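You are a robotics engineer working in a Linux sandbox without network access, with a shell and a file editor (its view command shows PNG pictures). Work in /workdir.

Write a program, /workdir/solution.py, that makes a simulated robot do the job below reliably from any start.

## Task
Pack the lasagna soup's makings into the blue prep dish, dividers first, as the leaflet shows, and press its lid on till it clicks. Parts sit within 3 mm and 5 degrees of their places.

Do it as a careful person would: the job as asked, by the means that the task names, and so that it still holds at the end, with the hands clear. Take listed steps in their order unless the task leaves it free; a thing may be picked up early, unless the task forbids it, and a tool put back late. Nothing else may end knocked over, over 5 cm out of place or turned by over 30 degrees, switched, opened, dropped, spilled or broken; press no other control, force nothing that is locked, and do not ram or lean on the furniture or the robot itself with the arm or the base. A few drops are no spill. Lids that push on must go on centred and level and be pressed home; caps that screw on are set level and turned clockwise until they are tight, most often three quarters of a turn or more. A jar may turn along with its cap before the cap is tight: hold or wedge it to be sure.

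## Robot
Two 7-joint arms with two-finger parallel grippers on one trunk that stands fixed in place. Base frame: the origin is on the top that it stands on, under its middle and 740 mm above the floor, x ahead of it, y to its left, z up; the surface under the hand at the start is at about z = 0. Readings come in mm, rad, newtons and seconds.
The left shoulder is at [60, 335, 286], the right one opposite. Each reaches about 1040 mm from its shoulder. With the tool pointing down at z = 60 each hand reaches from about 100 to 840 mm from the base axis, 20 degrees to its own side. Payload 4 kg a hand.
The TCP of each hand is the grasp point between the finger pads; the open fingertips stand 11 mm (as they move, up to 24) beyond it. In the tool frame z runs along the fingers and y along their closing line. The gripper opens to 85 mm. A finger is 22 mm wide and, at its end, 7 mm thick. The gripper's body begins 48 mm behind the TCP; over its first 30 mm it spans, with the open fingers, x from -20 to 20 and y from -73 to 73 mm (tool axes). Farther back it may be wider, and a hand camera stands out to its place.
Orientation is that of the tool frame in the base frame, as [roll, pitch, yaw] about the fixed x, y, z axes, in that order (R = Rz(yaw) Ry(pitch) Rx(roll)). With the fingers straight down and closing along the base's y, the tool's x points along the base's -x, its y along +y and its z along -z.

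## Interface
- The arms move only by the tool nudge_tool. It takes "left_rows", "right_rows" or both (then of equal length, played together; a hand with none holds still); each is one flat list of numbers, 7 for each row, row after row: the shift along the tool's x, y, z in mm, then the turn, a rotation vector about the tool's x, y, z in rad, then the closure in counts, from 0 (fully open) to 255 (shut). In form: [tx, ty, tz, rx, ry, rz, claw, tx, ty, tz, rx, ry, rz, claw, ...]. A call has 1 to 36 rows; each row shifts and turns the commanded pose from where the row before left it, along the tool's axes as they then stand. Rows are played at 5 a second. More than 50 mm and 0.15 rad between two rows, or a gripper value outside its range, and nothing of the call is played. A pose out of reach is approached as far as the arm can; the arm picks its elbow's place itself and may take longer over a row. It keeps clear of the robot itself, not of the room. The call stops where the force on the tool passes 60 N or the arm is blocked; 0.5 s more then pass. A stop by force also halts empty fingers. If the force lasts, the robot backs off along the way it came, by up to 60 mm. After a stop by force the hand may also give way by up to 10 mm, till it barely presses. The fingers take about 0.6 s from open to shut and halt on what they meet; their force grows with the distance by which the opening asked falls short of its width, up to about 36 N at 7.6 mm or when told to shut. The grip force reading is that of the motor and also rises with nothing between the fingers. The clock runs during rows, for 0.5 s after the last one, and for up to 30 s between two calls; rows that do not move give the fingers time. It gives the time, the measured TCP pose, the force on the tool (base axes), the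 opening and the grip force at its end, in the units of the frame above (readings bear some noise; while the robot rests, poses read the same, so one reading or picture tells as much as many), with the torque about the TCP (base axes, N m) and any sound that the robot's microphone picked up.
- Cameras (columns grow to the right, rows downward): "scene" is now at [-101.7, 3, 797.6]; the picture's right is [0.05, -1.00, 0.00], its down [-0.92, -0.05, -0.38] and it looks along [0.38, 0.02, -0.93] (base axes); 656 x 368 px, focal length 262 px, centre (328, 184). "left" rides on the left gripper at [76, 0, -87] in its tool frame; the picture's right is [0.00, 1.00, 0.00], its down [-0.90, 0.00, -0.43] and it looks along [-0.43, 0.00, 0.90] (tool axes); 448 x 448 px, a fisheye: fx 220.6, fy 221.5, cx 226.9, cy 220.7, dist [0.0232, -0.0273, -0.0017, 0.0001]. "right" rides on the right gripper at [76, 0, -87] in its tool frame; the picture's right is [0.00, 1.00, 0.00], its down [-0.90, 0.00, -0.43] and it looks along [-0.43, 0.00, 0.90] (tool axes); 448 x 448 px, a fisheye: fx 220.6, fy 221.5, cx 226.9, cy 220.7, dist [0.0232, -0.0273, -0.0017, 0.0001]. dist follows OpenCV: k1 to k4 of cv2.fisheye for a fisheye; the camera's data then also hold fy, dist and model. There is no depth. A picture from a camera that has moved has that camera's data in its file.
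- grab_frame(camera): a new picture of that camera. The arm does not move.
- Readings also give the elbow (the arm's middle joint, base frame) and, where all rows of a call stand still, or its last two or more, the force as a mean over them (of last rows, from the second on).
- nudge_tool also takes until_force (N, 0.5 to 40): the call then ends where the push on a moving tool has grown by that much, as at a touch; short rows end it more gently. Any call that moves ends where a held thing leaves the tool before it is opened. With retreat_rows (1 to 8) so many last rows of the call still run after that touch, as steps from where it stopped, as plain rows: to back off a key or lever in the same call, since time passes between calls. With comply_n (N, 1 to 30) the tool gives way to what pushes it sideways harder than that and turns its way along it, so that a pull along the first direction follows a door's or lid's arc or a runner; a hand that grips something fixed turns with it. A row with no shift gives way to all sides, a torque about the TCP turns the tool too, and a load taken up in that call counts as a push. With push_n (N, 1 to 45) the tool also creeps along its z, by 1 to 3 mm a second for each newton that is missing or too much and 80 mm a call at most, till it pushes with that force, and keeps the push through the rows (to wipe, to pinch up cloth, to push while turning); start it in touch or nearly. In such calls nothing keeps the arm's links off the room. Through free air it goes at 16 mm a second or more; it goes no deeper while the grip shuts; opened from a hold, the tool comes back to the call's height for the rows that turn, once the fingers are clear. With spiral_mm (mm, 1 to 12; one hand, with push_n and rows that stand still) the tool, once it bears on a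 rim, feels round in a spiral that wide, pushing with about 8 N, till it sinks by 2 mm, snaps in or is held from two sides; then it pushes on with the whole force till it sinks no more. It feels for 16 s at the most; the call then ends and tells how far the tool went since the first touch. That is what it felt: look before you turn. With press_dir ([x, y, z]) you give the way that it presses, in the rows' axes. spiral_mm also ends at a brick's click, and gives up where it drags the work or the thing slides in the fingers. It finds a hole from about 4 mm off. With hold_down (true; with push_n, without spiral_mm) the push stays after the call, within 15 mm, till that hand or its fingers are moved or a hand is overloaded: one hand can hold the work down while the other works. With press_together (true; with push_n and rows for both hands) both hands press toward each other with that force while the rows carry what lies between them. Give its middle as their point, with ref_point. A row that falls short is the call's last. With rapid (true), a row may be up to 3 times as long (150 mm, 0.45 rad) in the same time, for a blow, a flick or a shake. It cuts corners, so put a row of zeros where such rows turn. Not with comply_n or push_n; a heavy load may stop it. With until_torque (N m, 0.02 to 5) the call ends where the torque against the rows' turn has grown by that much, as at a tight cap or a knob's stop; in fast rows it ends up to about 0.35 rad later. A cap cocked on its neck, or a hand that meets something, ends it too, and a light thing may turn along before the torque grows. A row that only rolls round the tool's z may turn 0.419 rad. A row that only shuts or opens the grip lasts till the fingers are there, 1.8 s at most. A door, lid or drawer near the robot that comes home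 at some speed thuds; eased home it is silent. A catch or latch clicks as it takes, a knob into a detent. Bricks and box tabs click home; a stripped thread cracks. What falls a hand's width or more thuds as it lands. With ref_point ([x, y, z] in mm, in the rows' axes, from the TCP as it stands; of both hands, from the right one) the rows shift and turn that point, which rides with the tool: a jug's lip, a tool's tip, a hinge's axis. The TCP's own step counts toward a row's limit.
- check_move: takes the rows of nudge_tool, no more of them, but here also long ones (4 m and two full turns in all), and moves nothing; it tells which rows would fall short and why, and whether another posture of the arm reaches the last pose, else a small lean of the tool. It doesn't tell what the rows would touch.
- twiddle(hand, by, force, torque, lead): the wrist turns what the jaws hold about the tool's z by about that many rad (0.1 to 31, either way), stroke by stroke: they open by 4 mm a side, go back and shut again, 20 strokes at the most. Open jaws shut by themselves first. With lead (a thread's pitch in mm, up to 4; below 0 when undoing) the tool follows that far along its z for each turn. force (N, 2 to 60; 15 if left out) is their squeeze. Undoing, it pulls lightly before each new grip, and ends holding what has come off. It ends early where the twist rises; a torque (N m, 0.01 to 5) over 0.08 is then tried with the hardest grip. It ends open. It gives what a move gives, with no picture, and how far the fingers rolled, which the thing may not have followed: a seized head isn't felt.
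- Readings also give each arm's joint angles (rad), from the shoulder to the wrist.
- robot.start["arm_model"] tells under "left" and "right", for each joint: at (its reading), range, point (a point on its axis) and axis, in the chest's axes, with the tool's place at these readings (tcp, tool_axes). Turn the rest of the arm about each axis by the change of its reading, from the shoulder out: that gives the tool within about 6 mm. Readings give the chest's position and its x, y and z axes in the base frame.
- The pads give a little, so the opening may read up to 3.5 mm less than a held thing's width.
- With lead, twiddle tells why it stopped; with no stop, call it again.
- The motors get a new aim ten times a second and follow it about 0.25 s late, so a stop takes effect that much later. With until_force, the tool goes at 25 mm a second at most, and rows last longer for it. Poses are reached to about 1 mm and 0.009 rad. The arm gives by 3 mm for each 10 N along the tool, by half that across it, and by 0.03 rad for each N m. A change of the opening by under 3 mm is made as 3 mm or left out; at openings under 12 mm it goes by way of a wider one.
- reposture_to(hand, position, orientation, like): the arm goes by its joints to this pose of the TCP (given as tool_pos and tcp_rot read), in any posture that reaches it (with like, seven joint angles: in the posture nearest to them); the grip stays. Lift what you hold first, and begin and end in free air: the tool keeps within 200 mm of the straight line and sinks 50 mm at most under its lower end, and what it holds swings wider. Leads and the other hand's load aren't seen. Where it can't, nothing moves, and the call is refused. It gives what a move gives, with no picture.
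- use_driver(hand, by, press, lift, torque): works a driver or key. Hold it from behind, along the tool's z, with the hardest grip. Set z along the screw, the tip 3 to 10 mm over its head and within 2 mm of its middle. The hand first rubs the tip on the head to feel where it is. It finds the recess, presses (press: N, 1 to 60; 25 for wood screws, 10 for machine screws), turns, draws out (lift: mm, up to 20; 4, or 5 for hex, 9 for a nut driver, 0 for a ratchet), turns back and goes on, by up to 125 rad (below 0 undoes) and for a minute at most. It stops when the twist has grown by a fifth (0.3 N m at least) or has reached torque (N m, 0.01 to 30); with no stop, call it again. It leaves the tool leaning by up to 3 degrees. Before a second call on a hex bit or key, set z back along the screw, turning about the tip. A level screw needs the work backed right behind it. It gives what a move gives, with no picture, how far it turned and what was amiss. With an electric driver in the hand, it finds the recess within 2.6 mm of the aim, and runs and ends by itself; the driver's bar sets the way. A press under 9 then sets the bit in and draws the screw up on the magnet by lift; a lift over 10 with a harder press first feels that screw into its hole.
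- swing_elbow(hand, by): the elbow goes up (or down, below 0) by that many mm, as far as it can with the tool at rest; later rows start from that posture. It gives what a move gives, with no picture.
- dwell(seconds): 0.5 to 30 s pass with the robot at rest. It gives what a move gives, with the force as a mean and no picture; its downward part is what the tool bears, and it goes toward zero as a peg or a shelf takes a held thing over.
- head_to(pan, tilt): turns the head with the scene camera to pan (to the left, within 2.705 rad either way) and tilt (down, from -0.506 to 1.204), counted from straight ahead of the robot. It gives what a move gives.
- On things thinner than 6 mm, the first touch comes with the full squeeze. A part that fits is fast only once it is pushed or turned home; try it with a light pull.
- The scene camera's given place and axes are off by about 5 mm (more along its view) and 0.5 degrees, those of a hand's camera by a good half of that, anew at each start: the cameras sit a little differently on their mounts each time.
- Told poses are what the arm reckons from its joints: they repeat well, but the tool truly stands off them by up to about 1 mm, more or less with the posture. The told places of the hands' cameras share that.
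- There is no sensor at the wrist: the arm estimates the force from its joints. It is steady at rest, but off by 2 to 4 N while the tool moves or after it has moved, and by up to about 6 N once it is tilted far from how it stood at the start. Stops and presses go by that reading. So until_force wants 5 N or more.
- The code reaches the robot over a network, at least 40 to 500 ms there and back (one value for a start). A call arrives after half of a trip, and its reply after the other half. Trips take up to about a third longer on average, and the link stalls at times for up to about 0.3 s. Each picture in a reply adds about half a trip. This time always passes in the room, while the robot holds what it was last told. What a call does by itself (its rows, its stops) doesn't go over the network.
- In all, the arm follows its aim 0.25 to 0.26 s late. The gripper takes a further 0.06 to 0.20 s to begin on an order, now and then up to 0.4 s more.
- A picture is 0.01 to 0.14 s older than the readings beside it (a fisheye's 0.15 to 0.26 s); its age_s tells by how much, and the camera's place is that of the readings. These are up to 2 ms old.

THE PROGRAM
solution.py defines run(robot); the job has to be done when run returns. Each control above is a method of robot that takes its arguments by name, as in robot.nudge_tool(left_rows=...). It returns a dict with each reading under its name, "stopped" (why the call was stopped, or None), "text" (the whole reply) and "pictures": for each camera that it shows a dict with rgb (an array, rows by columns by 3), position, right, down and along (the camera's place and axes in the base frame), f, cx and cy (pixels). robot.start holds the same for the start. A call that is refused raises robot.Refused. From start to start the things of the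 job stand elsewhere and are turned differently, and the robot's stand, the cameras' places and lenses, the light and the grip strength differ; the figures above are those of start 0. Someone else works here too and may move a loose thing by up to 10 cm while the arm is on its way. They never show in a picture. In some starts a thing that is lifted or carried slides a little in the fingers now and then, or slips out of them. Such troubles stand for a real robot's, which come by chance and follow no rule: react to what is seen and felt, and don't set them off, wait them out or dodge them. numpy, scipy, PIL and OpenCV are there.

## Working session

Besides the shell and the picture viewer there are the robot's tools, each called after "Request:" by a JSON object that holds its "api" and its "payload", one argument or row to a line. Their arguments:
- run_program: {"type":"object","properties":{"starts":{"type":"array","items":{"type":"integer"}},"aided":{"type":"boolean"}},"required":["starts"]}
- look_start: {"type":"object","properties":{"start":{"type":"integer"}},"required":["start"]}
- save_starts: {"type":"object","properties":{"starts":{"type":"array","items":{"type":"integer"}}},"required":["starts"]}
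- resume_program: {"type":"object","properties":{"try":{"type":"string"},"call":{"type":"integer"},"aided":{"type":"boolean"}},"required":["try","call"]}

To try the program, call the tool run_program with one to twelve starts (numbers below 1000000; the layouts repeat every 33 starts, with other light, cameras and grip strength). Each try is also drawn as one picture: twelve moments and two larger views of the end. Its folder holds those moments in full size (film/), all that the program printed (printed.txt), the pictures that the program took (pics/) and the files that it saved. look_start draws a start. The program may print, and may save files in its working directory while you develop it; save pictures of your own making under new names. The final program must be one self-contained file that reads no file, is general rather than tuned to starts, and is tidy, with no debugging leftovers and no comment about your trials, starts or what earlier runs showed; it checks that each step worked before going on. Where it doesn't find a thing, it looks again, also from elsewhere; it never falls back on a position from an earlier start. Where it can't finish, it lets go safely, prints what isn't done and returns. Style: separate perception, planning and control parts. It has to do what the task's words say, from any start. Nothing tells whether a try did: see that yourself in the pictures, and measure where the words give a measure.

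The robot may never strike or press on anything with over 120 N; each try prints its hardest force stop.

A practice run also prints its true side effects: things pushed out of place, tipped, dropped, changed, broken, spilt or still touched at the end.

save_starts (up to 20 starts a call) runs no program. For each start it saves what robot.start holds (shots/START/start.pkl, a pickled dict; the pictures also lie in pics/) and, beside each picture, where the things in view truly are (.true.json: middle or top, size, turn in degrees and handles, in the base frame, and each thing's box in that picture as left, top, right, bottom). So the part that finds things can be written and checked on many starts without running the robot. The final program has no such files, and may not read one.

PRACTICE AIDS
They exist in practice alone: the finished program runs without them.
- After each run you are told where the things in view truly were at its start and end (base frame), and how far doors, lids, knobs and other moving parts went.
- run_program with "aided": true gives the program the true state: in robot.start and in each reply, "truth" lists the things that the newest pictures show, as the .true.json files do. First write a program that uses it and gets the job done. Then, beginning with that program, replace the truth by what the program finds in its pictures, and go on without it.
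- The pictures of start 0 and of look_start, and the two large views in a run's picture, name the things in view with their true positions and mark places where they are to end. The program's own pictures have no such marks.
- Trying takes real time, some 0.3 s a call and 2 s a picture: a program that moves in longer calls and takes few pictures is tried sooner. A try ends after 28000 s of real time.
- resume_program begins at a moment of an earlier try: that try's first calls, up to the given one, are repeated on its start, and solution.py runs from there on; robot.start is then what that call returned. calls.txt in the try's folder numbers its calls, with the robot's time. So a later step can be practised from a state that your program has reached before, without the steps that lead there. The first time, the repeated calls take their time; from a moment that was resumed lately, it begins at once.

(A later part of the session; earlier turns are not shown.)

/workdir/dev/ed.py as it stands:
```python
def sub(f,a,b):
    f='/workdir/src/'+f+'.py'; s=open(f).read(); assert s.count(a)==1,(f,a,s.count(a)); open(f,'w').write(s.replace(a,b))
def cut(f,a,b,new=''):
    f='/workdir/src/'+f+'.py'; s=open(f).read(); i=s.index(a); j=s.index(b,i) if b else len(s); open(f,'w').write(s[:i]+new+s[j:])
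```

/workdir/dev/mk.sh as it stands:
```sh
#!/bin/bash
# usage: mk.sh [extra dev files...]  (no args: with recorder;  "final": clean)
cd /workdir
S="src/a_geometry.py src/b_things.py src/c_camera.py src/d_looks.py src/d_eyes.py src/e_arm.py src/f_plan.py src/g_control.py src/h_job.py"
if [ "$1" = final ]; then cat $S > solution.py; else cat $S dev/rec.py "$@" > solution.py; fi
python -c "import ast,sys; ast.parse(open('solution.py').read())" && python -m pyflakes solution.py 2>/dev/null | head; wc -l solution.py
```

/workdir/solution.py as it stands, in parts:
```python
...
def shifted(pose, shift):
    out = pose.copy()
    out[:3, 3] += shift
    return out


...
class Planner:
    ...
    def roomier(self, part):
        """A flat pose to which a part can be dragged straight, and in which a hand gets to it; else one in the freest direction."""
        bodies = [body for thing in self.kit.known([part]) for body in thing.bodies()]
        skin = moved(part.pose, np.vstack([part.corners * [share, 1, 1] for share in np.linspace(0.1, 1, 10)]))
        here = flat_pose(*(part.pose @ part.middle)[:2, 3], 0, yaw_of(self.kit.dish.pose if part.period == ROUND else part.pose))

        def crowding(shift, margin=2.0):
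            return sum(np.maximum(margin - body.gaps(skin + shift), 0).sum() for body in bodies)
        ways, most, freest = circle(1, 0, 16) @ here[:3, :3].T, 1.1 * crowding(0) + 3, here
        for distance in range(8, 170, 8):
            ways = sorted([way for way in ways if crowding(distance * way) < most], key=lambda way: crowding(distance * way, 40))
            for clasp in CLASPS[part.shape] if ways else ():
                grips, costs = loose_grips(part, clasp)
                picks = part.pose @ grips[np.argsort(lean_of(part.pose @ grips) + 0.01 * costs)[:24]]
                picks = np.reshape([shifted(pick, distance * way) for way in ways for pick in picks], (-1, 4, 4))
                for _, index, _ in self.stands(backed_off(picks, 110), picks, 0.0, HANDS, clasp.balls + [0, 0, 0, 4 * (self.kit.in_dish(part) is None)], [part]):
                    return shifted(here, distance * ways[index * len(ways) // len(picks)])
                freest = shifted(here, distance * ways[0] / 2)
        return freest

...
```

Request:
{"api": "run_program", "payload": {
  "starts": [42,39,59,60,61,62],
  "aided": true
}}

```text
start 42: the program ran to its end; ended at 928 s after 501 calls; force stops 0; side effects: none; picture: runs/045_start42/film.png
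truly, at the start (base frame, mm): prep dish middle [271.0, 12.0, 29.0], turned -100.0 degrees; long divider middle [257.0, -256.0, 30.0], turned -56.0 degrees; short divider middle [218.0, -283.0, 30.0], turned -56.0 degrees; browned sausage middle [434.0, 303.0, 19.0], turned -96.0 degrees; browned sausage middle [484.0, 295.0, 19.0], turned -101.0 degrees; lasagna noodle bundle middle [304.0, 469.0, 13.0], turned -141.0 degrees; onion tub middle [189.0, 337.0, 21.0], turned 178.0 degrees; spinach tub middle [486.0, 60.0, 21.0], turned -29.0 degrees; dish lid middle [555.0, -292.0, 17.0], turned -65.0 degrees; leaflet middle [679.0, 79.0, 133.0], turned -90.0 degrees; oblong plate middle [459.0, 299.0, 6.0], turned -99.0 degrees; divider holder middle [238.0, -269.0, 10.0], turned -56.0 degrees
truly, at the end (base frame, mm): prep dish middle [271.0, 12.0, 29.0], turned -100.0 degrees; long divider middle [271.0, 12.0, 30.0], turned -100.0 degrees; short divider middle [267.0, -18.0, 30.0], turned -10.0 degrees; browned sausage middle [331.0, 40.0, 20.0], turned -100.0 degrees; browned sausage middle [299.0, 46.0, 20.0], turned -100.0 degrees; lasagna noodle bundle middle [240.0, 55.0, 19.0], turned 80.0 degrees; onion tub middle [296.0, -61.0, 27.0], turned -139.0 degrees; spinach tub middle [222.0, -49.0, 27.0], turned 134.0 degrees; dish lid middle [271.0, 12.0, 67.0], turned -100.0 degrees; divider holder middle [238.0, -269.0, 10.0], turned -56.0 degrees; oblong plate middle [459.0, 299.0, 6.0], turned -99.0 degrees; leaflet middle [679.0, 79.0, 133.0], turned -90.0 degrees
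  DROP short divider at dish [108. -12. 139.] call 53
short divider: induced
  > found short divider at [ 255. -120.   24.] tilt 0 (true [-2. -3.  0.] tilt 0) pic 12
  DROP first sausage at dish [-127.   94.  135.] call 110
first sausage: induced
  > found first sausage at [401. 115.  14.] tilt 0 (true [ 0. -0.  0.] tilt 72) pic 23
  > rescue first sausage at [401. 115.  14.] tilt 0 (true [ 0. -0.  0.] tilt 72) call 125
  DROP second sausage at dish [-71.  51. 135.] call 178
second sausage: induced
   eyes locate second sausage -> None pic 35
  > found second sausage at [332.  64.  57.] tilt 17 (true [ 1. -1.  1.] tilt 17) in dish [-62.  51.  57.] pic 38
  > rescue second sausage at [332.  64.  57.] tilt 17 (true [ 1. -1.  1.] tilt 17) in dish [-62.  51.  57.] call 202
  DROP onion tub at dish [-28.  41. 141.] call 278
onion tub: induced
  > found onion tub at [313.  31.  56.] tilt 11 (true [ 4.  2. -1.] tilt 0) in dish [-27.  39.  56.] pic 54
  > rescue onion tub at [313.  31.  56.] tilt 11 (true [ 4.  2. -1.] tilt 0) in dish [-27.  39.  56.] call 293
  DROP spinach tub at dish [ 49. -22. 136.] call 344
spinach tub: induced
  > found spinach tub at [218. -50.  31.] tilt 84 (true [2. 0. 0.] tilt 83) in dish [ 70. -40.  31.] pic 65
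  > rescue spinach tub at [218. -50.  31.] tilt 84 (true [2. 0. 0.] tilt 83) in dish [ 70. -40.  31.] call 359
  > drag spinach tub by [-3.1 -7.4] yaw -17 wall 0 call 359
spinach tub: there was no room for the fingers
  > found spinach tub at [220. -52.  31.] tilt 82 (true [ 1.  0. -0.] tilt 83) in dish [ 71. -38.  31.] pic 69
  > rescue spinach tub at [220. -52.  31.] tilt 82 (true [ 1.  0. -0.] tilt 83) in dish [ 71. -38.  31.] call 380
  > drag spinach tub by [4. 0.] yaw -17 wall 0 call 380
spinach tub: there was no room for the fingers
  > found spinach tub at [219. -51.  31.] tilt 83 (true [1. 0. 0.] tilt 83) in dish [ 70. -40.  31.] pic 73
  > rescue spinach tub at [219. -51.  31.] tilt 83 (true [1. 0. 0.] tilt 83) in dish [ 70. -40.  31.] call 401
  > found spinach tub at [ 386. -134.   24.] tilt 83 (true [1. 1. 1.] tilt 83) pic 77
  > rescue spinach tub at [ 386. -134.   24.] tilt 83 (true [1. 1. 1.] tilt 83) call 427
All is packed and the lid is on.
TRUE long(0.0,0.0,0|0,0) shor(1.3,-0.2,0|0,0) saus(0.0,0.2,-4|0,72) saus(-0.3,-0.3,0|0,0) nood(1.0,0.0,0|0,0) onio(0.2,-0.8,0|0,0) spin(0.6,-0.2,0|0,0) lid(0.0,0.0,0|0,0)
cpu 85 pics 88

start 39: the program ran to its end; ended at 922 s after 494 calls; force stops 0; side effects: none; picture: runs/045_start39/film.png
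truly, at the start (base frame, mm): prep dish middle [405.0, 32.0, 29.0], turned 103.0 degrees; long divider middle [228.0, -247.0, 30.0], turned -120.0 degrees; short divider middle [187.0, -223.0, 30.0], turned -120.0 degrees; browned sausage middle [514.0, 395.0, 19.0], turned -110.0 degrees; browned sausage middle [560.0, 375.0, 19.0], turned -115.0 degrees; lasagna noodle bundle middle [342.0, 293.0, 13.0], turned 49.0 degrees; onion tub middle [518.0, 209.0, 21.0], turned -107.0 degrees; spinach tub middle [233.0, 65.0, 21.0], turned -143.0 degrees; dish lid middle [428.0, -380.0, 17.0], turned 77.0 degrees; leaflet middle [673.0, 47.0, 133.0], turned -88.0 degrees; oblong plate middle [537.0, 385.0, 6.0], turned -113.0 degrees; divider holder middle [207.0, -235.0, 10.0], turned -120.0 degrees
truly, at the end (base frame, mm): prep dish middle [405.0, 30.0, 29.0], turned 103.0 degrees; long divider middle [405.0, 30.0, 30.0], turned 103.0 degrees; short divider middle [399.0, 59.0, 30.0], turned 13.0 degrees; browned sausage middle [392.0, -11.0, 20.0], turned -77.0 degrees; browned sausage middle [361.0, -19.0, 20.0], turned -77.0 degrees; lasagna noodle bundle middle [451.0, 1.0, 19.0], turned 104.0 degrees; onion tub middle [346.0, 96.0, 31.0], turned -79.0 degrees; spinach tub middle [233.0, 65.0, 21.0], turned -143.0 degrees; dish lid middle [428.0, -380.0, 17.0], turned 77.0 degrees; leaflet middle [673.0, 47.0, 133.0], turned -88.0 degrees; oblong plate middle [537.0, 385.0, 6.0], turned -113.0 degrees; divider holder middle [207.0, -235.0, 10.0], turned -120.0 degrees
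 onion tub at [352.  79.  32.] tilt 82 (true [-1. -0. -1.] tilt 83) in dish [60. 40. 32.] pic 62
  > rescue onion tub at [352.  79.  32.] tilt 82 (true [-1. -0. -1.] tilt 83) in dish [60. 40. 32.] call 358
  > drag onion tub by [-7.4 -3.1] yaw -88 wall 0 call 358
onion tub: there was no room for the fingers
  > found onion tub at [347.  96.  31.] tilt 85 (true [-1. -0.  0.] tilt 83) in dish [78. 41. 31.] pic 66
  > rescue onion tub at [347.  96.  31.] tilt 85 (true [-1. -0.  0.] tilt 83) in dish [78. 41. 31.] call 379
  > drag onion tub by [3.1 7.4] yaw 90 wall 0 call 379
onion tub: there was no room for the fingers
  > found onion tub at [347.  96.  31.] tilt 85 (true [-1. -0. -0.] tilt 83) in dish [78. 41. 31.] pic 70
  > rescue onion tub at [347.  96.  31.] tilt 85 (true [-1. -0. -0.] tilt 83) in dish [78. 41. 31.] call 400
  > drag onion tub by [3.1 7.4] yaw 89 wall 0 call 400
onion tub: there was no room for the fingers
  > found onion tub at [347.  96.  31.] tilt 85 (true [-1.  0. -0.] tilt 83) in dish [78. 41. 31.] pic 74
  > rescue onion tub at [347.  96.  31.] tilt 85 (true [-1.  0. -0.] tilt 83) in dish [78. 41. 31.] call 421
  > drag onion tub by [3.1 7.4] yaw 89 wall 0 call 421
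onion tub: there was no room for the fingers
  > found onion tub at [347.  96.  31.] tilt 85 (true [-1. -0.  0.] tilt 83) in dish [78. 41. 31.] pic 78
  > rescue onion tub at [347.  96.  31.] tilt 85 (true [-1. -0.  0.] tilt 83) in dish [78. 41. 31.] call 442
  > drag onion tub by [3.1 7.4] yaw 89 wall 0 call 442
onion tub: there was no room for the fingers
  > found onion tub at [347.  96.  31.] tilt 85 (true [-1.  0.  0.] tilt 83) in dish [78. 41. 31.] pic 82
  > rescue onion tub at [347.  96.  31.] tilt 85 (true [-1.  0.  0.] tilt 83) in dish [78. 41. 31.] call 463
  > drag onion tub by [3.1 7.4] yaw 89 wall 0 call 463
onion tub: there was no room for the fingers
  > found onion tub at [347.  96.  31.] tilt 84 (true [-1. -0. -0.] tilt 83) in dish [78. 41. 31.] pic 86
  > rescue onion tub at [347.  96.  31.] tilt 84 (true [-1. -0. -0.] tilt 83) in dish [78. 41. 31.] call 484
  > drag onion tub by [3.1 7.4] yaw 89 wall 0 call 484
onion tub: there was no room for the fingers
Not finished: too many setbacks with the onion tub. Not in place: onion tub, spinach tub, lid.
TRUE long(0.0,0.0,0|0,0) shor(-0.7,0.4,0|0,0) saus(0.2,-0.1,-4|0,72) saus(1.0,-0.1,-4|0,72) nood(-0.6,-0.3,0|1,0) onio(3.5,10.1,-10|0,83) spin(143.2,136.4,-6|0,0) lid(-404.7,69.8,-50|-26,0)
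cpu 180 pics 87

start 59: the program ran to its end; ended at 598 s after 366 calls; force stops 0; side effects: none; picture: runs/045_start59/film.png
truly, at the start (base frame, mm): prep dish middle [366.0, 200.0, 29.0], turned -174.0 degrees; long divider middle [180.0, -179.0, 30.0], turned -113.0 degrees; short divider middle [136.0, -161.0, 30.0], turned -113.0 degrees; browned sausage middle [370.0, 443.0, 19.0], turned -78.0 degrees; browned sausage middle [419.0, 450.0, 19.0], turned -83.0 degrees; lasagna noodle bundle middle [110.0, 446.0, 13.0], turned -161.0 degrees; onion tub middle [242.0, 348.0, 21.0], turned -146.0 degrees; spinach tub middle [275.0, 21.0, 21.0], turned 113.0 degrees; dish lid middle [470.0, -269.0, 17.0], turned -21.0 degrees; oblong plate middle [395.0, 446.0, 6.0], turned -81.0 degrees; leaflet middle [647.0, 127.0, 133.0], turned -88.0 degrees; divider holder middle [158.0, -170.0, 10.0], turned -113.0 degrees
truly, at the end (base frame, mm): prep dish middle [367.0, 200.0, 29.0], turned -174.0 degrees; long divider middle [367.0, 200.0, 30.0], turned -174.0 degrees; short divider middle [337.0, 197.0, 30.0], turned -84.0 degrees; browned sausage middle [407.0, 183.0, 20.0], turned -174.0 degrees; browned sausage middle [411.0, 150.0, 20.0], turned -174.0 degrees; lasagna noodle bundle middle [400.0, 240.0, 19.0], turned -174.0 degrees; onion tub middle [304.0, 156.0, 27.0], turned -155.0 degrees; spinach tub middle [295.0, 230.0, 27.0], turned 49.0 degrees; dish lid middle [367.0, 200.0, 67.0], turned 6.0 degrees; leaflet middle [647.0, 127.0, 133.0], turned -88.0 degrees; oblong plate middle [395.0, 446.0, 6.0], turned -81.0 degrees
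   eyes search  -> False pic 0
  DROP second sausage at dish [-63. -83. 136.] call 101
second sausage: induced
  > found second sausage at [381. 316.  14.] tilt 0 (true [ 0. -0.  0.] tilt 144) pic 22
  > rescue second sausage at [381. 316.  14.] tilt 0 (true [ 0. -0.  0.] tilt 144) call 116
  > found noodle bundle at [110. 446.  13.] tilt 0 (true [-0.  0.  0.] tilt 0) pic 33
  DROP noodle bundle at dish [   9. -196.  136.] call 193
noodle bundle: induced
  > found noodle bundle at [312. 392.  23.] tilt 10 (true [ 1.  0. -1.] tilt 8) pic 39
  > rescue noodle bundle at [312. 392.  23.] tilt 10 (true [ 1.  0. -1.] tilt 8) call 208
  DROP spinach tub at dish [ 70.  21. 138.] call 285
spinach tub: induced
  > found spinach tub at [299. 162.  70.] tilt 4 (true [ 1.  0. -1.] tilt 0) in dish [71. 30. 70.] pic 55
  > rescue spinach tub at [299. 162.  70.] tilt 4 (true [ 1.  0. -1.] tilt 0) in dish [71. 30. 70.] call 300
All is packed and the lid is on.
TRUE long(0.0,0.0,0|0,0) shor(-0.2,-0.1,0|-0,0) saus(-0.5,0.3,0|0,0) saus(-0.0,-0.9,-6|0,144) nood(1.0,1.7,0|0,0) onio(0.1,-1.1,0|0,0) spin(0.8,0.1,0|0,0) lid(0.0,0.0,0|0,0)
cpu 42 pics 66

start 60: the program ran to its end; ended at 608 s after 367 calls; force stops 0; side effects: none; picture: runs/045_start60/film.png
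truly, at the start (base frame, mm): prep dish middle [298.0, -17.0, 29.0], turned -79.0 degrees; long divider middle [253.0, -317.0, 30.0], turned -113.0 degrees; short divider middle [209.0, -298.0, 30.0], turned -113.0 degrees; browned sausage middle [315.0, 374.0, 19.0], turned -90.0 degrees; browned sausage middle [365.0, 372.0, 19.0], turned -95.0 degrees; lasagna noodle bundle middle [320.0, 198.0, 13.0], turned -98.0 degrees; onion tub middle [189.0, 351.0, 21.0], turned -126.0 degrees; spinach tub middle [101.0, 21.0, 21.0], turned -133.0 degrees; dish lid middle [436.0, -401.0, 17.0], turned -4.0 degrees; leaflet middle [636.0, 2.0, 133.0], turned -85.0 degrees; oblong plate middle [340.0, 373.0, 6.0], turned -93.0 degrees; divider holder middle [231.0, -307.0, 10.0], turned -113.0 degrees
truly, at the end (base frame, mm): prep dish middle [298.0, -17.0, 29.0], turned -79.0 degrees; long divider middle [298.0, -17.0, 30.0], turned -79.0 degrees; short divider middle [304.0, -46.0, 30.0], turned -169.0 degrees; browned sausage middle [312.0, 24.0, 20.0], turned -79.0 degrees; browned sausage middle [345.0, 31.0, 20.0], turned -79.0 degrees; lasagna noodle bundle middle [254.0, 11.0, 19.0], turned -79.0 degrees; onion tub middle [348.0, -76.0, 27.0], turned -162.0 degrees; spinach tub middle [272.0, -91.0, 27.0], turned 159.0 degrees; dish lid middle [298.0, -17.0, 67.0], turned 101.0 degrees; leaflet middle [636.0, 2.0, 133.0], turned -85.0 degrees; divider holder middle [231.0, -307.0, 10.0], turned -113.0 degrees; oblong plate middle [340.0, 373.0, 6.0], turned -93.0 degrees
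  DROP long divider at dish [ 94.  -5. 140.] call 24
long divider: induced
  > found long divider at [283. -65.  40.] tilt 96 (true [-1.  0.  1.] tilt 94) in dish [ 44. -24.  40.] pic 7
  > rescue long divider at [283. -65.  40.] tilt 96 (true [-1.  0.  1.] tilt 94) in dish [ 44. -24.  40.] call 39
  > hand_over 1.6 call 45
  DROP first sausage at dish [-99. 105. 136.] call 116
first sausage: induced
  > found first sausage at [381. 103.  14.] tilt 0 (true [-1. -0.  0.] tilt 0) pic 21
  > rescue first sausage at [381. 103.  14.] tilt 0 (true [-1. -0.  0.] tilt 0) call 131
  DROP onion tub at dish [ 28.  58. 138.] call 244
onion tub: induced
   eyes locate onion tub -> None pic 46
  > found onion tub at [350. -38.  75.] tilt 1 (true [1. 1. 0.] tilt 0) in dish [30. 48. 75.] pic 49
  > rescue onion tub at [350. -38.  75.] tilt 1 (true [1. 1. 0.] tilt 0) in dish [30. 48. 75.] call 268
  DROP spinach tub at dish [ 72. -34. 135.] call 318
spinach tub: induced
  > found spinach tub at [270. -91.  27.] tilt 0 (true [ 2. -1.  0.] tilt 0) in dish [ 67. -41.  27.] pic 60
All is packed and the lid is on.
TRUE long(0.0,0.0,0|0,0) shor(0.4,0.4,0|0,0) saus(-0.2,1.3,0|0,0) saus(0.4,-0.4,0|0,0) nood(2.1,0.2,0|0,0) onio(-0.3,-0.5,0|0,0) spin(-1.4,-0.9,0|0,0) lid(0.0,0.0,0|0,0)
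cpu 54 pics 67

start 61: the program ran to its end; ended at 694 s after 378 calls; force stops 0; side effects: none; picture: runs/045_start61/film.png
truly, at the start (base frame, mm): prep dish middle [215.0, 143.0, 29.0], turned 23.0 degrees; long divider middle [224.0, -199.0, 30.0], turned -121.0 degrees; short divider middle [183.0, -174.0, 30.0], turned -121.0 degrees; browned sausage middle [383.0, 407.0, 19.0], turned -103.0 degrees; browned sausage middle [432.0, 393.0, 19.0], turned -108.0 degrees; lasagna noodle bundle middle [226.0, 444.0, 13.0], turned 82.0 degrees; onion tub middle [416.0, 236.0, 21.0], turned -12.0 degrees; spinach tub middle [278.0, -51.0, 21.0], turned 86.0 degrees; dish lid middle [491.0, -337.0, 17.0], turned -127.0 degrees; oblong plate middle [408.0, 400.0, 6.0], turned -106.0 degrees; leaflet middle [711.0, 45.0, 133.0], turned -89.0 degrees; divider holder middle [204.0, -187.0, 10.0], turned -121.0 degrees
truly, at the end (base frame, mm): prep dish middle [216.0, 141.0, 29.0], turned 23.0 degrees; long divider middle [216.0, 141.0, 30.0], turned 23.0 degrees; short divider middle [244.0, 153.0, 30.0], turned -67.0 degrees; browned sausage middle [172.0, 146.0, 20.0], turned -157.0 degrees; browned sausage middle [160.0, 176.0, 20.0], turned -157.0 degrees; lasagna noodle bundle middle [196.0, 91.0, 19.0], turned 23.0 degrees; onion tub middle [264.0, 202.0, 27.0], turned 31.0 degrees; spinach tub middle [294.0, 133.0, 27.0], turned 124.0 degrees; dish lid middle [216.0, 141.0, 67.0], turned 23.0 degrees; oblong plate middle [408.0, 400.0, 6.0], turned -106.0 degrees; divider holder middle [204.0, -187.0, 10.0], turned -121.0 degrees
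  DROP short divider at dish [ 23. -74. 137.] call 54
short divider: induced
  > found short divider at [245. 146.  58.] tilt 20 (true [-0. -0.  1.] tilt 20) in dish [29. -8. 58.] pic 12
  > rescue short divider at [245. 146.  58.] tilt 20 (true [-0. -0.  1.] tilt 20) in dish [29. -8. 58.] call 69
  > hand_over 0.3 call 78
  > rescue first sausage at [428. 388.  19.] tilt 0 (true [4. 5. 0.] tilt 0) call 94
  DROP first sausage at dish [-19.  45. 135.] call 129
first sausage: induced
  > found first sausage at [183. 177.  42.] tilt 33 (true [ 1. -0. -1.] tilt 32) in dish [-16.  45.  42.] pic 22
  > rescue first sausage at [183. 177.  42.] tilt 33 (true [ 1. -0. -1.] tilt 32) in dish [-16.  45.  42.] call 144
  > rescue second sausage at [383. 407.  19.] tilt 0 (true [0. 0. 0.] tilt 0) call 180
  DROP onion tub at dish [114.  37. 135.] call 267
onion tub: induced
  > found onion tub at [355. 241.  26.] tilt 83 (true [-1. -1. -1.] tilt 83) pic 45
  > rescue onion tub at [355. 241.  26.] tilt 83 (true [-1. -1. -1.] tilt 83) call 282
All is packed and the lid is on.
TRUE long(0.0,0.0,0|0,0) shor(0.1,-0.5,0|0,0) saus(0.1,0.1,0|0,0) saus(-0.5,-0.2,0|0,0) nood(0.1,-0.2,0|0,0) onio(0.4,-0.4,0|0,0) spin(0.6,-0.4,0|0,0) lid(0.0,0.0,0|0,0)
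cpu 44 pics 61

start 62: the program ran to its end; ended at 614 s after 336 calls; force stops 0; side effects: none; picture: runs/045_start62/film.png
truly, at the start (base frame, mm): prep dish middle [288.0, 120.0, 29.0], turned 151.0 degrees; long divider middle [197.0, -169.0, 30.0], turned -123.0 degrees; short divider middle [157.0, -143.0, 30.0], turned -123.0 degrees; browned sausage middle [480.0, 404.0, 19.0], turned -69.0 degrees; browned sausage middle [527.0, 420.0, 19.0], turned -74.0 degrees; lasagna noodle bundle middle [237.0, 328.0, 13.0], turned 155.0 degrees; onion tub middle [477.0, -103.0, 21.0], turned -144.0 degrees; spinach tub middle [490.0, 135.0, 21.0], turned -106.0 degrees; dish lid middle [488.0, -335.0, 17.0], turned 107.0 degrees; leaflet middle [688.0, 43.0, 133.0], turned -83.0 degrees; oblong plate middle [503.0, 412.0, 6.0], turned -72.0 degrees; divider holder middle [177.0, -156.0, 10.0], turned -123.0 degrees
truly, at the end (base frame, mm): prep dish middle [287.0, 120.0, 29.0], turned 151.0 degrees; long divider middle [287.0, 120.0, 30.0], turned 151.0 degrees; short divider middle [260.0, 134.0, 30.0], turned -119.0 degrees; browned sausage middle [294.0, 55.0, 20.0], turned 151.0 degrees; browned sausage middle [308.0, 83.0, 20.0], turned 152.0 degrees; lasagna noodle bundle middle [338.0, 136.0, 19.0], turned 151.0 degrees; onion tub middle [209.0, 120.0, 27.0], turned -68.0 degrees; spinach tub middle [246.0, 187.0, 27.0], turned -63.0 degrees; dish lid middle [287.0, 120.0, 67.0], turned 151.0 degrees; divider holder middle [177.0, -156.0, 10.0], turned -123.0 degrees; oblong plate middle [503.0, 412.0, 6.0], turned -72.0 degrees; leaflet middle [688.0, 43.0, 133.0], turned -83.0 degrees
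  DROP long divider at dish [-32.  48. 137.] call 26
long divider: induced
  > found long divider at [293.  95.  36.] tilt 96 (true [ 0.  1. -0.] tilt 93) in dish [-16.  18.  36.] pic 7
  > rescue long divider at [293.  95.  36.] tilt 96 (true [ 0.  1. -0.] tilt 93) in dish [-16.  18.  36.] call 41
  > hand_over 1.6 call 50
  DROP second sausage at dish [-32.  22. 135.] call 139
second sausage: induced
  > found second sausage at [307.  82.  20.] tilt 0 (true [1. 1. 0.] tilt 0) in dish [-36.  23.  20.] pic 26
  DROP noodle bundle at dish [-36. -41. 135.] call 180
noodle bundle: induced
  > found noodle bundle at [337. 139.  19.] tilt 0 (true [1. 0. 0.] tilt 0) in dish [-36. -41.  19.] pic 34
  > drag noodle bundle by [ 1.7 -2.9] yaw -0 wall 0 call 198
  DROP spinach tub at dish [-18. -82. 136.] call 249
spinach tub: induced
  > found spinach tub at [371. 235.  25.] tilt 83 (true [ 0. -0.  0.] tilt 83) pic 47
  > rescue spinach tub at [371. 235.  25.] tilt 83 (true [ 0. -0.  0.] tilt 83) call 264
All is packed and the lid is on.
TRUE long(0.0,0.0,0|0,0) shor(0.8,-0.4,0|0,0) saus(0.4,-0.5,0|0,0) saus(1.7,0.2,0|1,0) nood(1.2,-0.7,0|0,0) onio(0.3,0.0,0|0,0) spin(-0.3,-0.8,0|0,0) lid(0.0,0.0,0|0,0)
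cpu 39 pics 58
```

```bash
cd /workdir/dev; python - <<'EOF'
from ed import *
sub('f_plan','return shifted(here, distance * ways[index * len(ways) // len(picks)])','return shifted(here, (distance + 4 * (part.attempts % 3)) * ways[index * len(ways) // len(picks)])')
EOF
cd ..; dev/mk.sh final; python - <<'EOF'
import ast,re,collections
s=open('/workdir/solution.py').read(); t=ast.parse(s)
words=collections.Counter(re.findall(r'[A-Za-z_]\w*',re.sub(r'""".*?"""|#.*','',s,flags=re.S) if 0 else s))
names=set()
for n in ast.walk(t):
    if isinstance(n,(ast.FunctionDef,ast.ClassDef)): names.add(n.name)
    if isinstance(n,ast.AnnAssign) and isinstance(n.target,ast.Name): names.add(n.target.id)
for n in t.body:
    if isinstance(n,ast.Assign):
        for x in ast.walk(n.targets[0]):
            if isinstance(x,ast.Name): names.add(x.id)
use=collections.Counter()
for n in ast.walk(t):
    if isinstance(n,ast.Name) and isinstance(n.ctx,ast.Load): use[n.id]+=1
    if isinstance(n,ast.Attribute) and isinstance(n.ctx,ast.Load): use[n.attr]+=1
print('unused',[n for n in names if not use[n]])
L=s.split('\n'); print(collections.Counter(len(l)//10*10 for l in L if len(l)>=110))
print([ (k,words[k]) for k in re.findall(r'^    "([a-z ]+)": lambda view',s,flags=re.M) if s.count('"'+k+'"')<2])
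print('attr spread',s.count('.spread'))
EOF
sed -n 1,108p src/c_camera.py; python -m pycodestyle --version; python -m black --version
```

```text
2190 solution.py
unused ['run', '__init__', '__post_init__']
Counter({110: 102, 120: 54, 130: 24, 140: 3, 160: 1})
[]
attr spread 0

# ======================================================================================================
# Perception: pictures and their tints
# ======================================================================================================

FISHEYE_FIELD = 1.02  # how far from the axis a fisheye's picture is usable
TABLE = np.array([[-120.0, -680.0], [860.0, 680.0]])  # the part of the top on which things are looked for


def ramp(value, zero, one):
    return np.clip((value - zero) / (one - zero), 0, 1)


def sample(image, uv, outside=None):
    """An image's values at pixel places, of any shape."""
    flat = uv.reshape(-1, 2).astype(np.float32)
    rows = np.pad(flat, ((0, -len(flat) % 512 + 512), (0, 0))).reshape(-1, 512, 2)
    border = cv2.BORDER_REPLICATE if outside is None else cv2.BORDER_CONSTANT
    out = cv2.remap(image, rows, None, cv2.INTER_LINEAR, borderMode=border, borderValue=outside or 0)
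    return out.reshape(-1, *image.shape[2:])[:len(flat)].reshape(uv.shape[:-1] + image.shape[2:])


def redness(rgb):
    return np.log((rgb[..., 0] + 6) / (rgb[..., 1] + 6))


def yellowness(rgb):
    return np.log((rgb[..., 1] + 6) / (rgb[..., 2] + 6))


def brightness(rgb):
    return np.log(rgb.mean(-1) + 6)


class View:
    """A picture with its camera's pose (x right, y down). Colours are scaled so that the table's grey is 128."""

    def __init__(self, picture, pose=None, robot_parts=(), tool=None):
        self.rgb = np.asarray(picture["rgb"], np.float32)
        self.focal = np.array([picture["f"], picture.get("fy", picture["f"])], float)
        self.centre = np.array([picture["cx"], picture["cy"]], float)
        self.bend = np.array([*picture["dist"][::-1], 1.0]) if picture.get("model") == "fisheye" else None
        axes = np.column_stack([picture[key] for key in ("right", "down", "along")])
        self.pose = pose_of(picture["position"], rotvec_of(axes)) if pose is None else pose
        self.tool, self.tints = tool, {}

        height, width = self.rgb.shape[:2]
        self.coarse = np.dstack(np.meshgrid(np.arange(1.0, width, 3), np.arange(1.0, height, 3)))
        rays = self.rays(self.coarse)
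        self.ground = self.eye + rays * self.eye[2] / np.maximum(-rays[..., 2:], 0.05)
        usable = ~self.covered(robot_parts, 1.0)
        if self.bend is not None:
            usable &= np.linalg.norm((self.coarse - self.centre) / self.focal, axis=-1) < FISHEYE_FIELD
        usable[[0, -1]] = usable[:, [0, -1]] = False
        self.usable = usable
        self.rgb *= 128 / self.grey()

    @property
    def eye(self):
        return self.pose[:3, 3]

    def project(self, points, pose=None):
        local = moved(inverse(self.pose if pose is None else pose), points)
        if self.bend is None:
            return self.centre + self.focal * local[..., :2] / np.maximum(local[..., 2:], 1.0)
        off = np.maximum(np.hypot(local[..., :1], local[..., 1:2]), 1e-9)
        angle = np.minimum(np.arctan2(off, local[..., 2:]), 1.5)
        return self.centre + self.focal * local[..., :2] * (angle * np.polyval(self.bend, angle ** 2) / off)

    def rays(self, uv):
        flat = (uv - self.centre) / self.focal
        depth = np.ones_like(flat[..., :1])
        if self.bend is not None:
            bent = angle = np.clip(np.linalg.norm(flat, axis=-1, keepdims=True), 1e-9, 1.3)
            for _ in range(4):
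                angle = bent / np.polyval(self.bend, angle ** 2)
            depth = bent / np.tan(angle)
        return unit(np.concatenate([flat, depth], -1)) @ self.pose[:3, :3].T

    def covered(self, bodies, margin):
        """On the coarse grid of pixels, where any of the bodies is in front of the table."""
        out = np.zeros(self.ground.shape[:2], bool)
        for body in bodies:
            out |= body.hides(self.eye, self.ground, margin)
        return out

    def grey(self):
        """The table's colour: the commonest of the dull ones."""
        on_table = ((self.ground[..., :2] > TABLE[0]) & (self.ground[..., :2] < TABLE[1])).all(-1)
        colours = sample(cv2.blur(self.rgb, (3, 3)), self.coarse[self.usable & (on_table | (on_table.mean() < 0.1))])
        tone, middle = np.column_stack([redness(colours), yellowness(colours)]), np.zeros(2)
        for radius in (0.35, 0.2, 0.1, 0.06):
            distance = np.linalg.norm(tone - middle, axis=1)
            dull = distance <= max(radius, np.percentile(distance, 10))
            middle = np.median(tone[dull], 0)
        return np.maximum(np.median(colours[dull], 0), 10)

    def sees(self, points, blockers=(), margin=1.5):
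        """Which of the points lie in the picture with neither the robot nor a blocker in front of them."""
        seen = sample(self.usable.astype(np.float32), (self.project(points) - 1) / 3, 0.0) > 0.9
        for body in blockers:
            seen[seen] = ~body.hides(self.eye, points[seen], margin)
        return seen

    def pixels(self, length):
        """About how many pixels a length on the table takes, as an odd number."""
        return int(length * self.focal[0] / (1.1 * max(self.eye[2] - 30, 60))) // 2 * 2 + 1
python3.13: No module named pycodestyle
python3.13: No module named black
```

```bash
cd /workdir; awk 'length>120{print FILENAME":"FNR":"length": "$0}' src/*.py | sed 's/src\///'; grep -n "project(.*,.*pose\|\.project([^()]*, " src/*.py | head; grep -n "Fit(" src/*.py
```

```text
b_things.py:65:127:         return max((self.spun(pose, axis * FULL_TURN * k / count) for k in range(count)), key=lambda p: p[2, 2] - abs(p[2, 1]))
b_things.py:87:123:             Thing("short divider", "short", (149, 4, 48), HALF_TURN, flat_pose(CROSSING, 0, FLOOR, np.pi / 2), rest=FLOOR),
b_things.py:136:121:         """Note a part that was found lying anyhow. Where it is about flat on a known level, it is taken to lie on it."""
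b_things.py:144:124:             if abs(level + half - z) < 4 and tilt_of(upright) < (0.16 if part.period == ROUND or part.is_divider else 0.07):
c_camera.py:131:143:         return ramp(self.morphed(light, cv2.MORPH_TOPHAT, size), faint, clear) * ramp(self.tone[1], 0.4, 0.25) * ramp(self.tone[2], -0.7, -0.3)
c_camera.py:140:127:     "brown": lambda view: view.morphed(view.coloured(38, 20, 0.15, 0.35) * ramp(view.tone[2], 0.15, -0.1), cv2.MORPH_CLOSE, 8),
c_camera.py:145:126:     "ice": lambda view: view.coloured(-155, 35, 0.03, 0.08) * ramp(view.tone[1], 0.35, 0.22) * ramp(view.tone[2], -0.5, -0.1),
c_camera.py:224:123:     """Points of a model's outline with its direction. Crossing it from left to right, the cue falls by `least` or more."""
c_camera.py:243:121:     fall, slope = (-ndimage.gaussian_filter1d(profile, blur / step, axis=1, order=1) * 2.5 / step for blur in (1.0, 0.7))
c_camera.py:244:132:     merit = np.minimum(fall, 3 * stroke.least + 0.3 * fall) * (np.abs(offsets) <= reach) * (1 - 0.35 * (offsets / (reach + 1)) ** 2)
c_camera.py:284:127:                     slack = stroke.slack * view.focal[0] / np.linalg.norm(moved(place(params), part.points) - view.eye, axis=1)
d_eyes.py:72:131:                 parts += [Rod(joints[6], moved(tool, -70 * Z), 50), Solid(box_points((-25, 105), (-70, 70), (-170, -20))).at(tool)]
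d_eyes.py:82:121:                 bodies.append(Backdrop(Solid(moved(near.pose, near.corners[:, None] + circle(22, 0, 4)).reshape(-1, 3))))
d_eyes.py:92:122:         return [Backdrop(body) for near in self.kit.known([part]) if near.shape == part.shape for body in near.bodies()] \
d_eyes.py:108:132:         fits = [fit_outline([view], outlines[thing.shape], start, (loose, loose, 0.3 if thing.is_divider else float_by, 0, 0, turn),
d_eyes.py:137:130:             poses = [pose for score, pose in self.candidates(thing, view, around(last, 130), load) if score > LIKELY[thing.shape]]
d_eyes.py:138:126:             fits = sorted([self.fit(thing, view, pose, blockers) for pose in poses], key=lambda fit: apart(fit.pose, last)[0])
d_eyes.py:139:123:         poses = [fit.pose for fit in fits if fit.support > (GLIMPSED if load and load.part is self.kit.lid else SUPPORTED)]
d_eyes.py:144:121:             others = [pose for pose in (*poses, twin.pose, last) if pose is not None and apart(pose, thing.pose)[0] > 24]
d_eyes.py:166:121:             pose for score, pose in self.candidates(part, view, around(goal, 45), height=goal[2, 3])[:2] if score > 0.25]
d_eyes.py:173:128:         """(score, pose) for a part in each of the attitudes, with its lowest point at one of the lifts; the likeliest first."""
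d_eyes.py:180:138:             options += [(score, pose @ attitude) for score, pose in scan(views, loose_pattern(part, attitude), turns, area, step, hidden)]
d_eyes.py:188:139:         return [at_height(pose, 0) for score, pose in sorted(options, key=lambda option: remoteness(option[1]) - option[0]) if score > 0.8]
d_eyes.py:191:133:         """(merit, pose) for a part that lies near a spot, any way up and on anything, going by views from several sides; or None."""
d_eyes.py:193:139:         guesses = [pose for score, pose in self.loose_candidates(part, views, area, 4, ATTITUDES[part.shape], LIFTS)[:8] if score > 0.15] \
d_eyes.py:194:127:             + [pose for view in views for score, pose in self.candidates(part, view, area)[:1] if score > LIKELY[part.shape]] \
d_eyes.py:215:124:         along, heights, cue = (CROSSING, (32, 37, 42), whiteness) if divider.shape == "long" else (0.0, (6, 11, 16), warmth)
d_eyes.py:219:128:             shown = np.array([cue(sample(view.rgb, view.project(moved(way, points)))).reshape(3, -1).mean(1) for view in views])
d_eyes.py:234:130:             slid = max((fit(start, (2, 0.7, 3, 0.02 * knob, 0.08, 0.05 if knob else 0.005), (8, 5, 3, 2, 2)) for start in starts),
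d_looks.py:40:133:                 ("paper", np.vstack([on_sheet((-225, 225), (0.05, 0.15, 0.25)), on_sheet((-180, -90, 0, 90, 180), [-0.05])]), -0.2)],
d_looks.py:46:129:                ("wood", spread_along(88, 55, 9, 20, 20), -0.4), ("wood", box_points((-70, -60, 60, 70), (0, SLOT), [30]), -0.2)],
d_looks.py:50:122:                 ("brown", spread_along(61, 19, 19, 14, 12), -0.7), ("orange", box_points((-40, 0, 40), [0], [20]), -0.1)],
d_looks.py:52:122:                 ("red", box_points((-7, 7), (-18, 0, 18), [26]), 0.3), ("yellow", spread_along(66, 34, 9, 26, 15), -0.5)],
d_looks.py:55:123:     "lid": [("line", spread_along(113, 83, 3, 8, 14), 0.7), ("ice", np.vstack([circle(4, 33, 3), circle(11, 32, 6)]), 0.3),
d_looks.py:96:122: DISH_HULL = np.vstack([ring_points(109, 79, 6, 0)] + [ring_points(109.7 - d, 79.7 - d, 6 - d, RIM - 2.5 + 2.5 * np.sin(a))
d_looks.py:97:126:                                                       for a in np.linspace(0, np.pi / 2, 5) for d in [2.5 - 2.5 * np.cos(a)]])
d_looks.py:146:142:     return [replace(contour(NOODLE_HULL, eye, 2, warmth, 10), slack=1.0)] + [Stroke(*resample(line, 2, False), ruddiness, 8) for line in band]
d_looks.py:151:127:     flanks, ends = contour(sausage_hull(14.7), eye, 1.5, faint_red, 1.4), contour(sausage_hull(12.5), eye, 1.5, warmth, 7, 1.5)
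d_looks.py:152:132:     return [replace(kept(stroke, (np.abs(stroke.points[:, 0]) < 44) == (stroke is flanks)), slack=1.0) for stroke in (flanks, ends)]
e_arm.py:10:125: TRUNK = [Rod((0, 0, 0), (5, 0, 130), 52), Rod((-10, 0, 130), (-105, 0, 760), 35), Rod((-115, -40, 805), (-115, 40, 805), 60)]
e_arm.py:108:134:     pad = np.vstack([box_points((-11, 11), (side, side + 7), (tip - 38, tip)), box_points((-9, 9), [side + 13], (tip - 38, tip - 9))])
e_arm.py:110:121:     outer = np.vstack([box_points((-14, 14), (side + 8, side + 33), [tip - 43]), box_points((-19, 19), (20, 72), [-85])])
f_plan.py:59:137:             *(Clasp(48, opening, 43, (8, 4.5, 1.4), (40, -40, 15, -15, 60, -60), (-np.pi / 2, np.pi / 2), (0,)) for opening in (64, 55))]
f_plan.py:69:130:     "sausage": [Clasp(28, opening, 23.5, (6, 2, -2), (0, -18, 18, -34, 34), (0, -0.35, 0.35, -0.7, 0.7)) for opening in (46, 35)],
f_plan.py:122:132:     for depth, offset, roll, pitch, spin in itertools.product(clasp.depths, clasp.offsets, clasp.rolls, clasp.pitches, clasp.spins):
f_plan.py:123:130:         grip = part.middle @ pose_of(rotvec=X * roll) @ tool_pose((offset, 0, 0), spin, pitch) @ pose_of(Z * (depth - tips[0, 2]))
f_plan.py:149:121:     """Tool poses that lead a divider into its grooves: one corner dips in, feels for its wall, and the other follows."""
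f_plan.py:152:123:     steps = ((-2.5, RIM + 4, tilt), (-2.5, RIM - 11, tilt), (2.5, RIM - 11, tilt), (1.2, RIM - 15, 0), (0.8, FLOOR - 2, 0))
f_plan.py:170:126:             path += [np.array([6 * (-1) ** k, here[1] + (y - here[1]) * min((k + 0.5) / count, 1)]) for k in range(count + 1)]
f_plan.py:208:122:         idle_tool, idle_joints, _ = self.arms[other(hand)].forward(self.posture_of(other(hand)) if idle is None else idle)
f_plan.py:223:128:         """Postures at the high poses (poses by twists) from which the tool can go straight to the low ones, and their costs."""
f_plan.py:259:127:         puts = np.array([release_pose(part, self.kit.dish.pose @ place, grip) for grip in grips for place in places_for(part)])
f_plan.py:263:140:             last, last_cost = self.postures_for(hand, overhead(puts), puts, hand_balls(handling.width + 4), [part, *self.kit.filled_dish()])
f_plan.py:270:132:                 options.append((table.min(), Plan(hand, grips[g], sources[s], first[g, s * len(TWISTS) + table.argmin()], opening)))
f_plan.py:282:131:             + 0.3 * np.abs(np.linalg.norm(spots, axis=1) - 430) + np.maximum(spots[:, :2] @ among[:, :2].T + among[:, 2], 0).max(1)
f_plan.py:289:129:         lowest = min(moved(attitude, part.corners)[:, 2].min(), (moved(attitude @ grip, balls[:, :3])[:, 2] - balls[:, 3]).min())
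f_plan.py:290:136:         return np.array([flat_pose(*spot, -lowest, yaw) @ attitude for spot in self.free_spots(part, near)[:12:3] for yaw in ALL_ROUND])
f_plan.py:293:132:         """A flat pose to which a part can be dragged straight, and in which a hand gets to it; else one in the freest direction."""
f_plan.py:296:129:         here = flat_pose(*(part.pose @ part.middle)[:2, 3], 0, yaw_of(self.kit.dish.pose if part.period == ROUND else part.pose))
f_plan.py:302:129:             ways = sorted([way for way in ways if crowding(distance * way) < most], key=lambda way: crowding(distance * way, 40))
f_plan.py:307:161:                 for _, index, _ in self.stands(backed_off(picks, 110), picks, 0.0, HANDS, clasp.balls + [0, 0, 0, 4 * (self.kit.in_dish(part) is None)], [part]):
f_plan.py:317:131:         poses = np.array([pose_of(spot, turn) @ inverse(part.middle) for turn in Rotation.random(600, random_state=0).as_rotvec()])
f_plan.py:323:132:             some = poses[(gives[:, 2] < 0.1) & (takes[:, 2] < 0.1) & (gives[:, 1] * inwards > 0.3) & (takes[:, 1] * inwards < -0.3)]
h_job.py:81:122:         """Bring a hand to one of the high poses, from which it can go on to the low one; gives the hand and the index."""
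h_job.py:99:137:         self.eyes.search([thing for thing in self.kit.things if not thing.is_divider], [self.eyes.look("scene"), *self.eyes.first_views])
h_job.py:130:121:         """Look for a part, any way up: around where it was, then all over the table. A doubtful sighting counts last."""
h_job.py:274:123:         poses = list(self.planner.resting_poses(load.part, load.grip, load.fingers.width + 4, body.tool(load.hand)[:2, 3]))
h_job.py:313:121:         path = [at_height(target @ flat_pose(*stop), top - 5 + fingertip(0)) for stop in dragging(part, target, by_wall)]
h_job.py:389:130:         on_rim = dish.pose @ pose_of((0, 77.5, RIM - FLOOR) if load.part.shape == "long" else (77.5, 0, RIM - FLOOR)) @ load.place
h_job.py:418:127:         seen = self.eyes.measure_in_dish(part, view) if self.eyes.follow(self.kit.dish, view) or part is self.kit.lid else None
h_job.py:444:124:             goal = self.kit.goal(part) if part.period else at_height(self.kit.dish.pose @ pose_of(part.place[:3, 3]), FLOOR)
src/c_camera.py:62:    def project(self, points, pose=None):
src/c_camera.py:288:            return Fit(start, 0.0, 0.0, spread)
src/c_camera.py:298:    return Fit(place(params), float(support), weights.sum() / whole, np.sqrt(np.diag(np.linalg.inv(normal))))
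```

```bash
cd /workdir; ls; ls src dev; wc -l src/*.py; cat dev/mk.sh; cat dev/ed.py; awk 'length>120 {print FILENAME": "FNR": "length}' src/*.py | wc -l
```

```text
dev
pics
runs
shots
solution.py
src
src_old1
src_old2
start0
view
dev:
cal006.pkl
col.py
cue.py
cue2.py
data.py
dishcal.py
drags.py
drop.py
dropstat.py
ds.py
ed.py
explore_base.py
fcal.py
fing.py
goon.py
gripmask.pkl
land.py
lay.py
leaf.py
leaf2.py
leafmean.npy
lf.py
lf2.py
lm.py
loc.py
m2.py
mall.py
md.py
meas.py
mk.sh
mks.sh
plantest.py
pre.py
pv.py
rec.py
s1.py
s10.py
s11.py
s12.py
s13.py
s14.py
s15.py
s16.py
s17.py
s18.py
s2.py
s3.py
s4.py
s5.py
s6.py
s7.py
s8.py
s9.py
see.py
slides.py
slips.py
st.py
st2.py
state.py
stub.py
t1.py
t50.py
tk.py
tl.py
trace.py
v1.py
v2.py
v3.py
v4.py
v5.py
v6.py
v7.py
x1.py
x10.py
x11.py
x12.py
x13.py
x2.py
x3.py
x4.py
x5.py
x6.py
x7.py
x8.py
x9.py
xlib.py

src:
a_geometry.py
b_things.py
c_camera.py
d_eyes.py
d_looks.py
e_arm.py
f_plan.py
g_control.py
h_job.py
   157 src/a_geometry.py
   159 src/b_things.py
   298 src/c_camera.py
   257 src/d_eyes.py
   224 src/d_looks.py
   112 src/e_arm.py
   351 src/f_plan.py
   122 src/g_control.py
   510 src/h_job.py
  2190 total
#!/bin/bash
# usage: mk.sh [extra dev files...]  (no args: with recorder;  "final": clean)
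cd /workdir
S="src/a_geometry.py src/b_things.py src/c_camera.py src/d_looks.py src/d_eyes.py src/e_arm.py src/f_plan.py src/g_control.py src/h_job.py"
if [ "$1" = final ]; then cat $S > solution.py; else cat $S dev/rec.py "$@" > solution.py; fi
python -c "import ast,sys; ast.parse(open('solution.py').read())" && python -m pyflakes solution.py 2>/dev/null | head; wc -l solution.py
def sub(f,a,b):
    f='/workdir/src/'+f+'.py'; s=open(f).read(); assert s.count(a)==1,(f,a,s.count(a)); open(f,'w').write(s.replace(a,b))
def cut(f,a,b,new=''):
    f='/workdir/src/'+f+'.py'; s=open(f).read(); i=s.index(a); j=s.index(b,i) if b else len(s); open(f,'w').write(s[:i]+new+s[j:])
71
```

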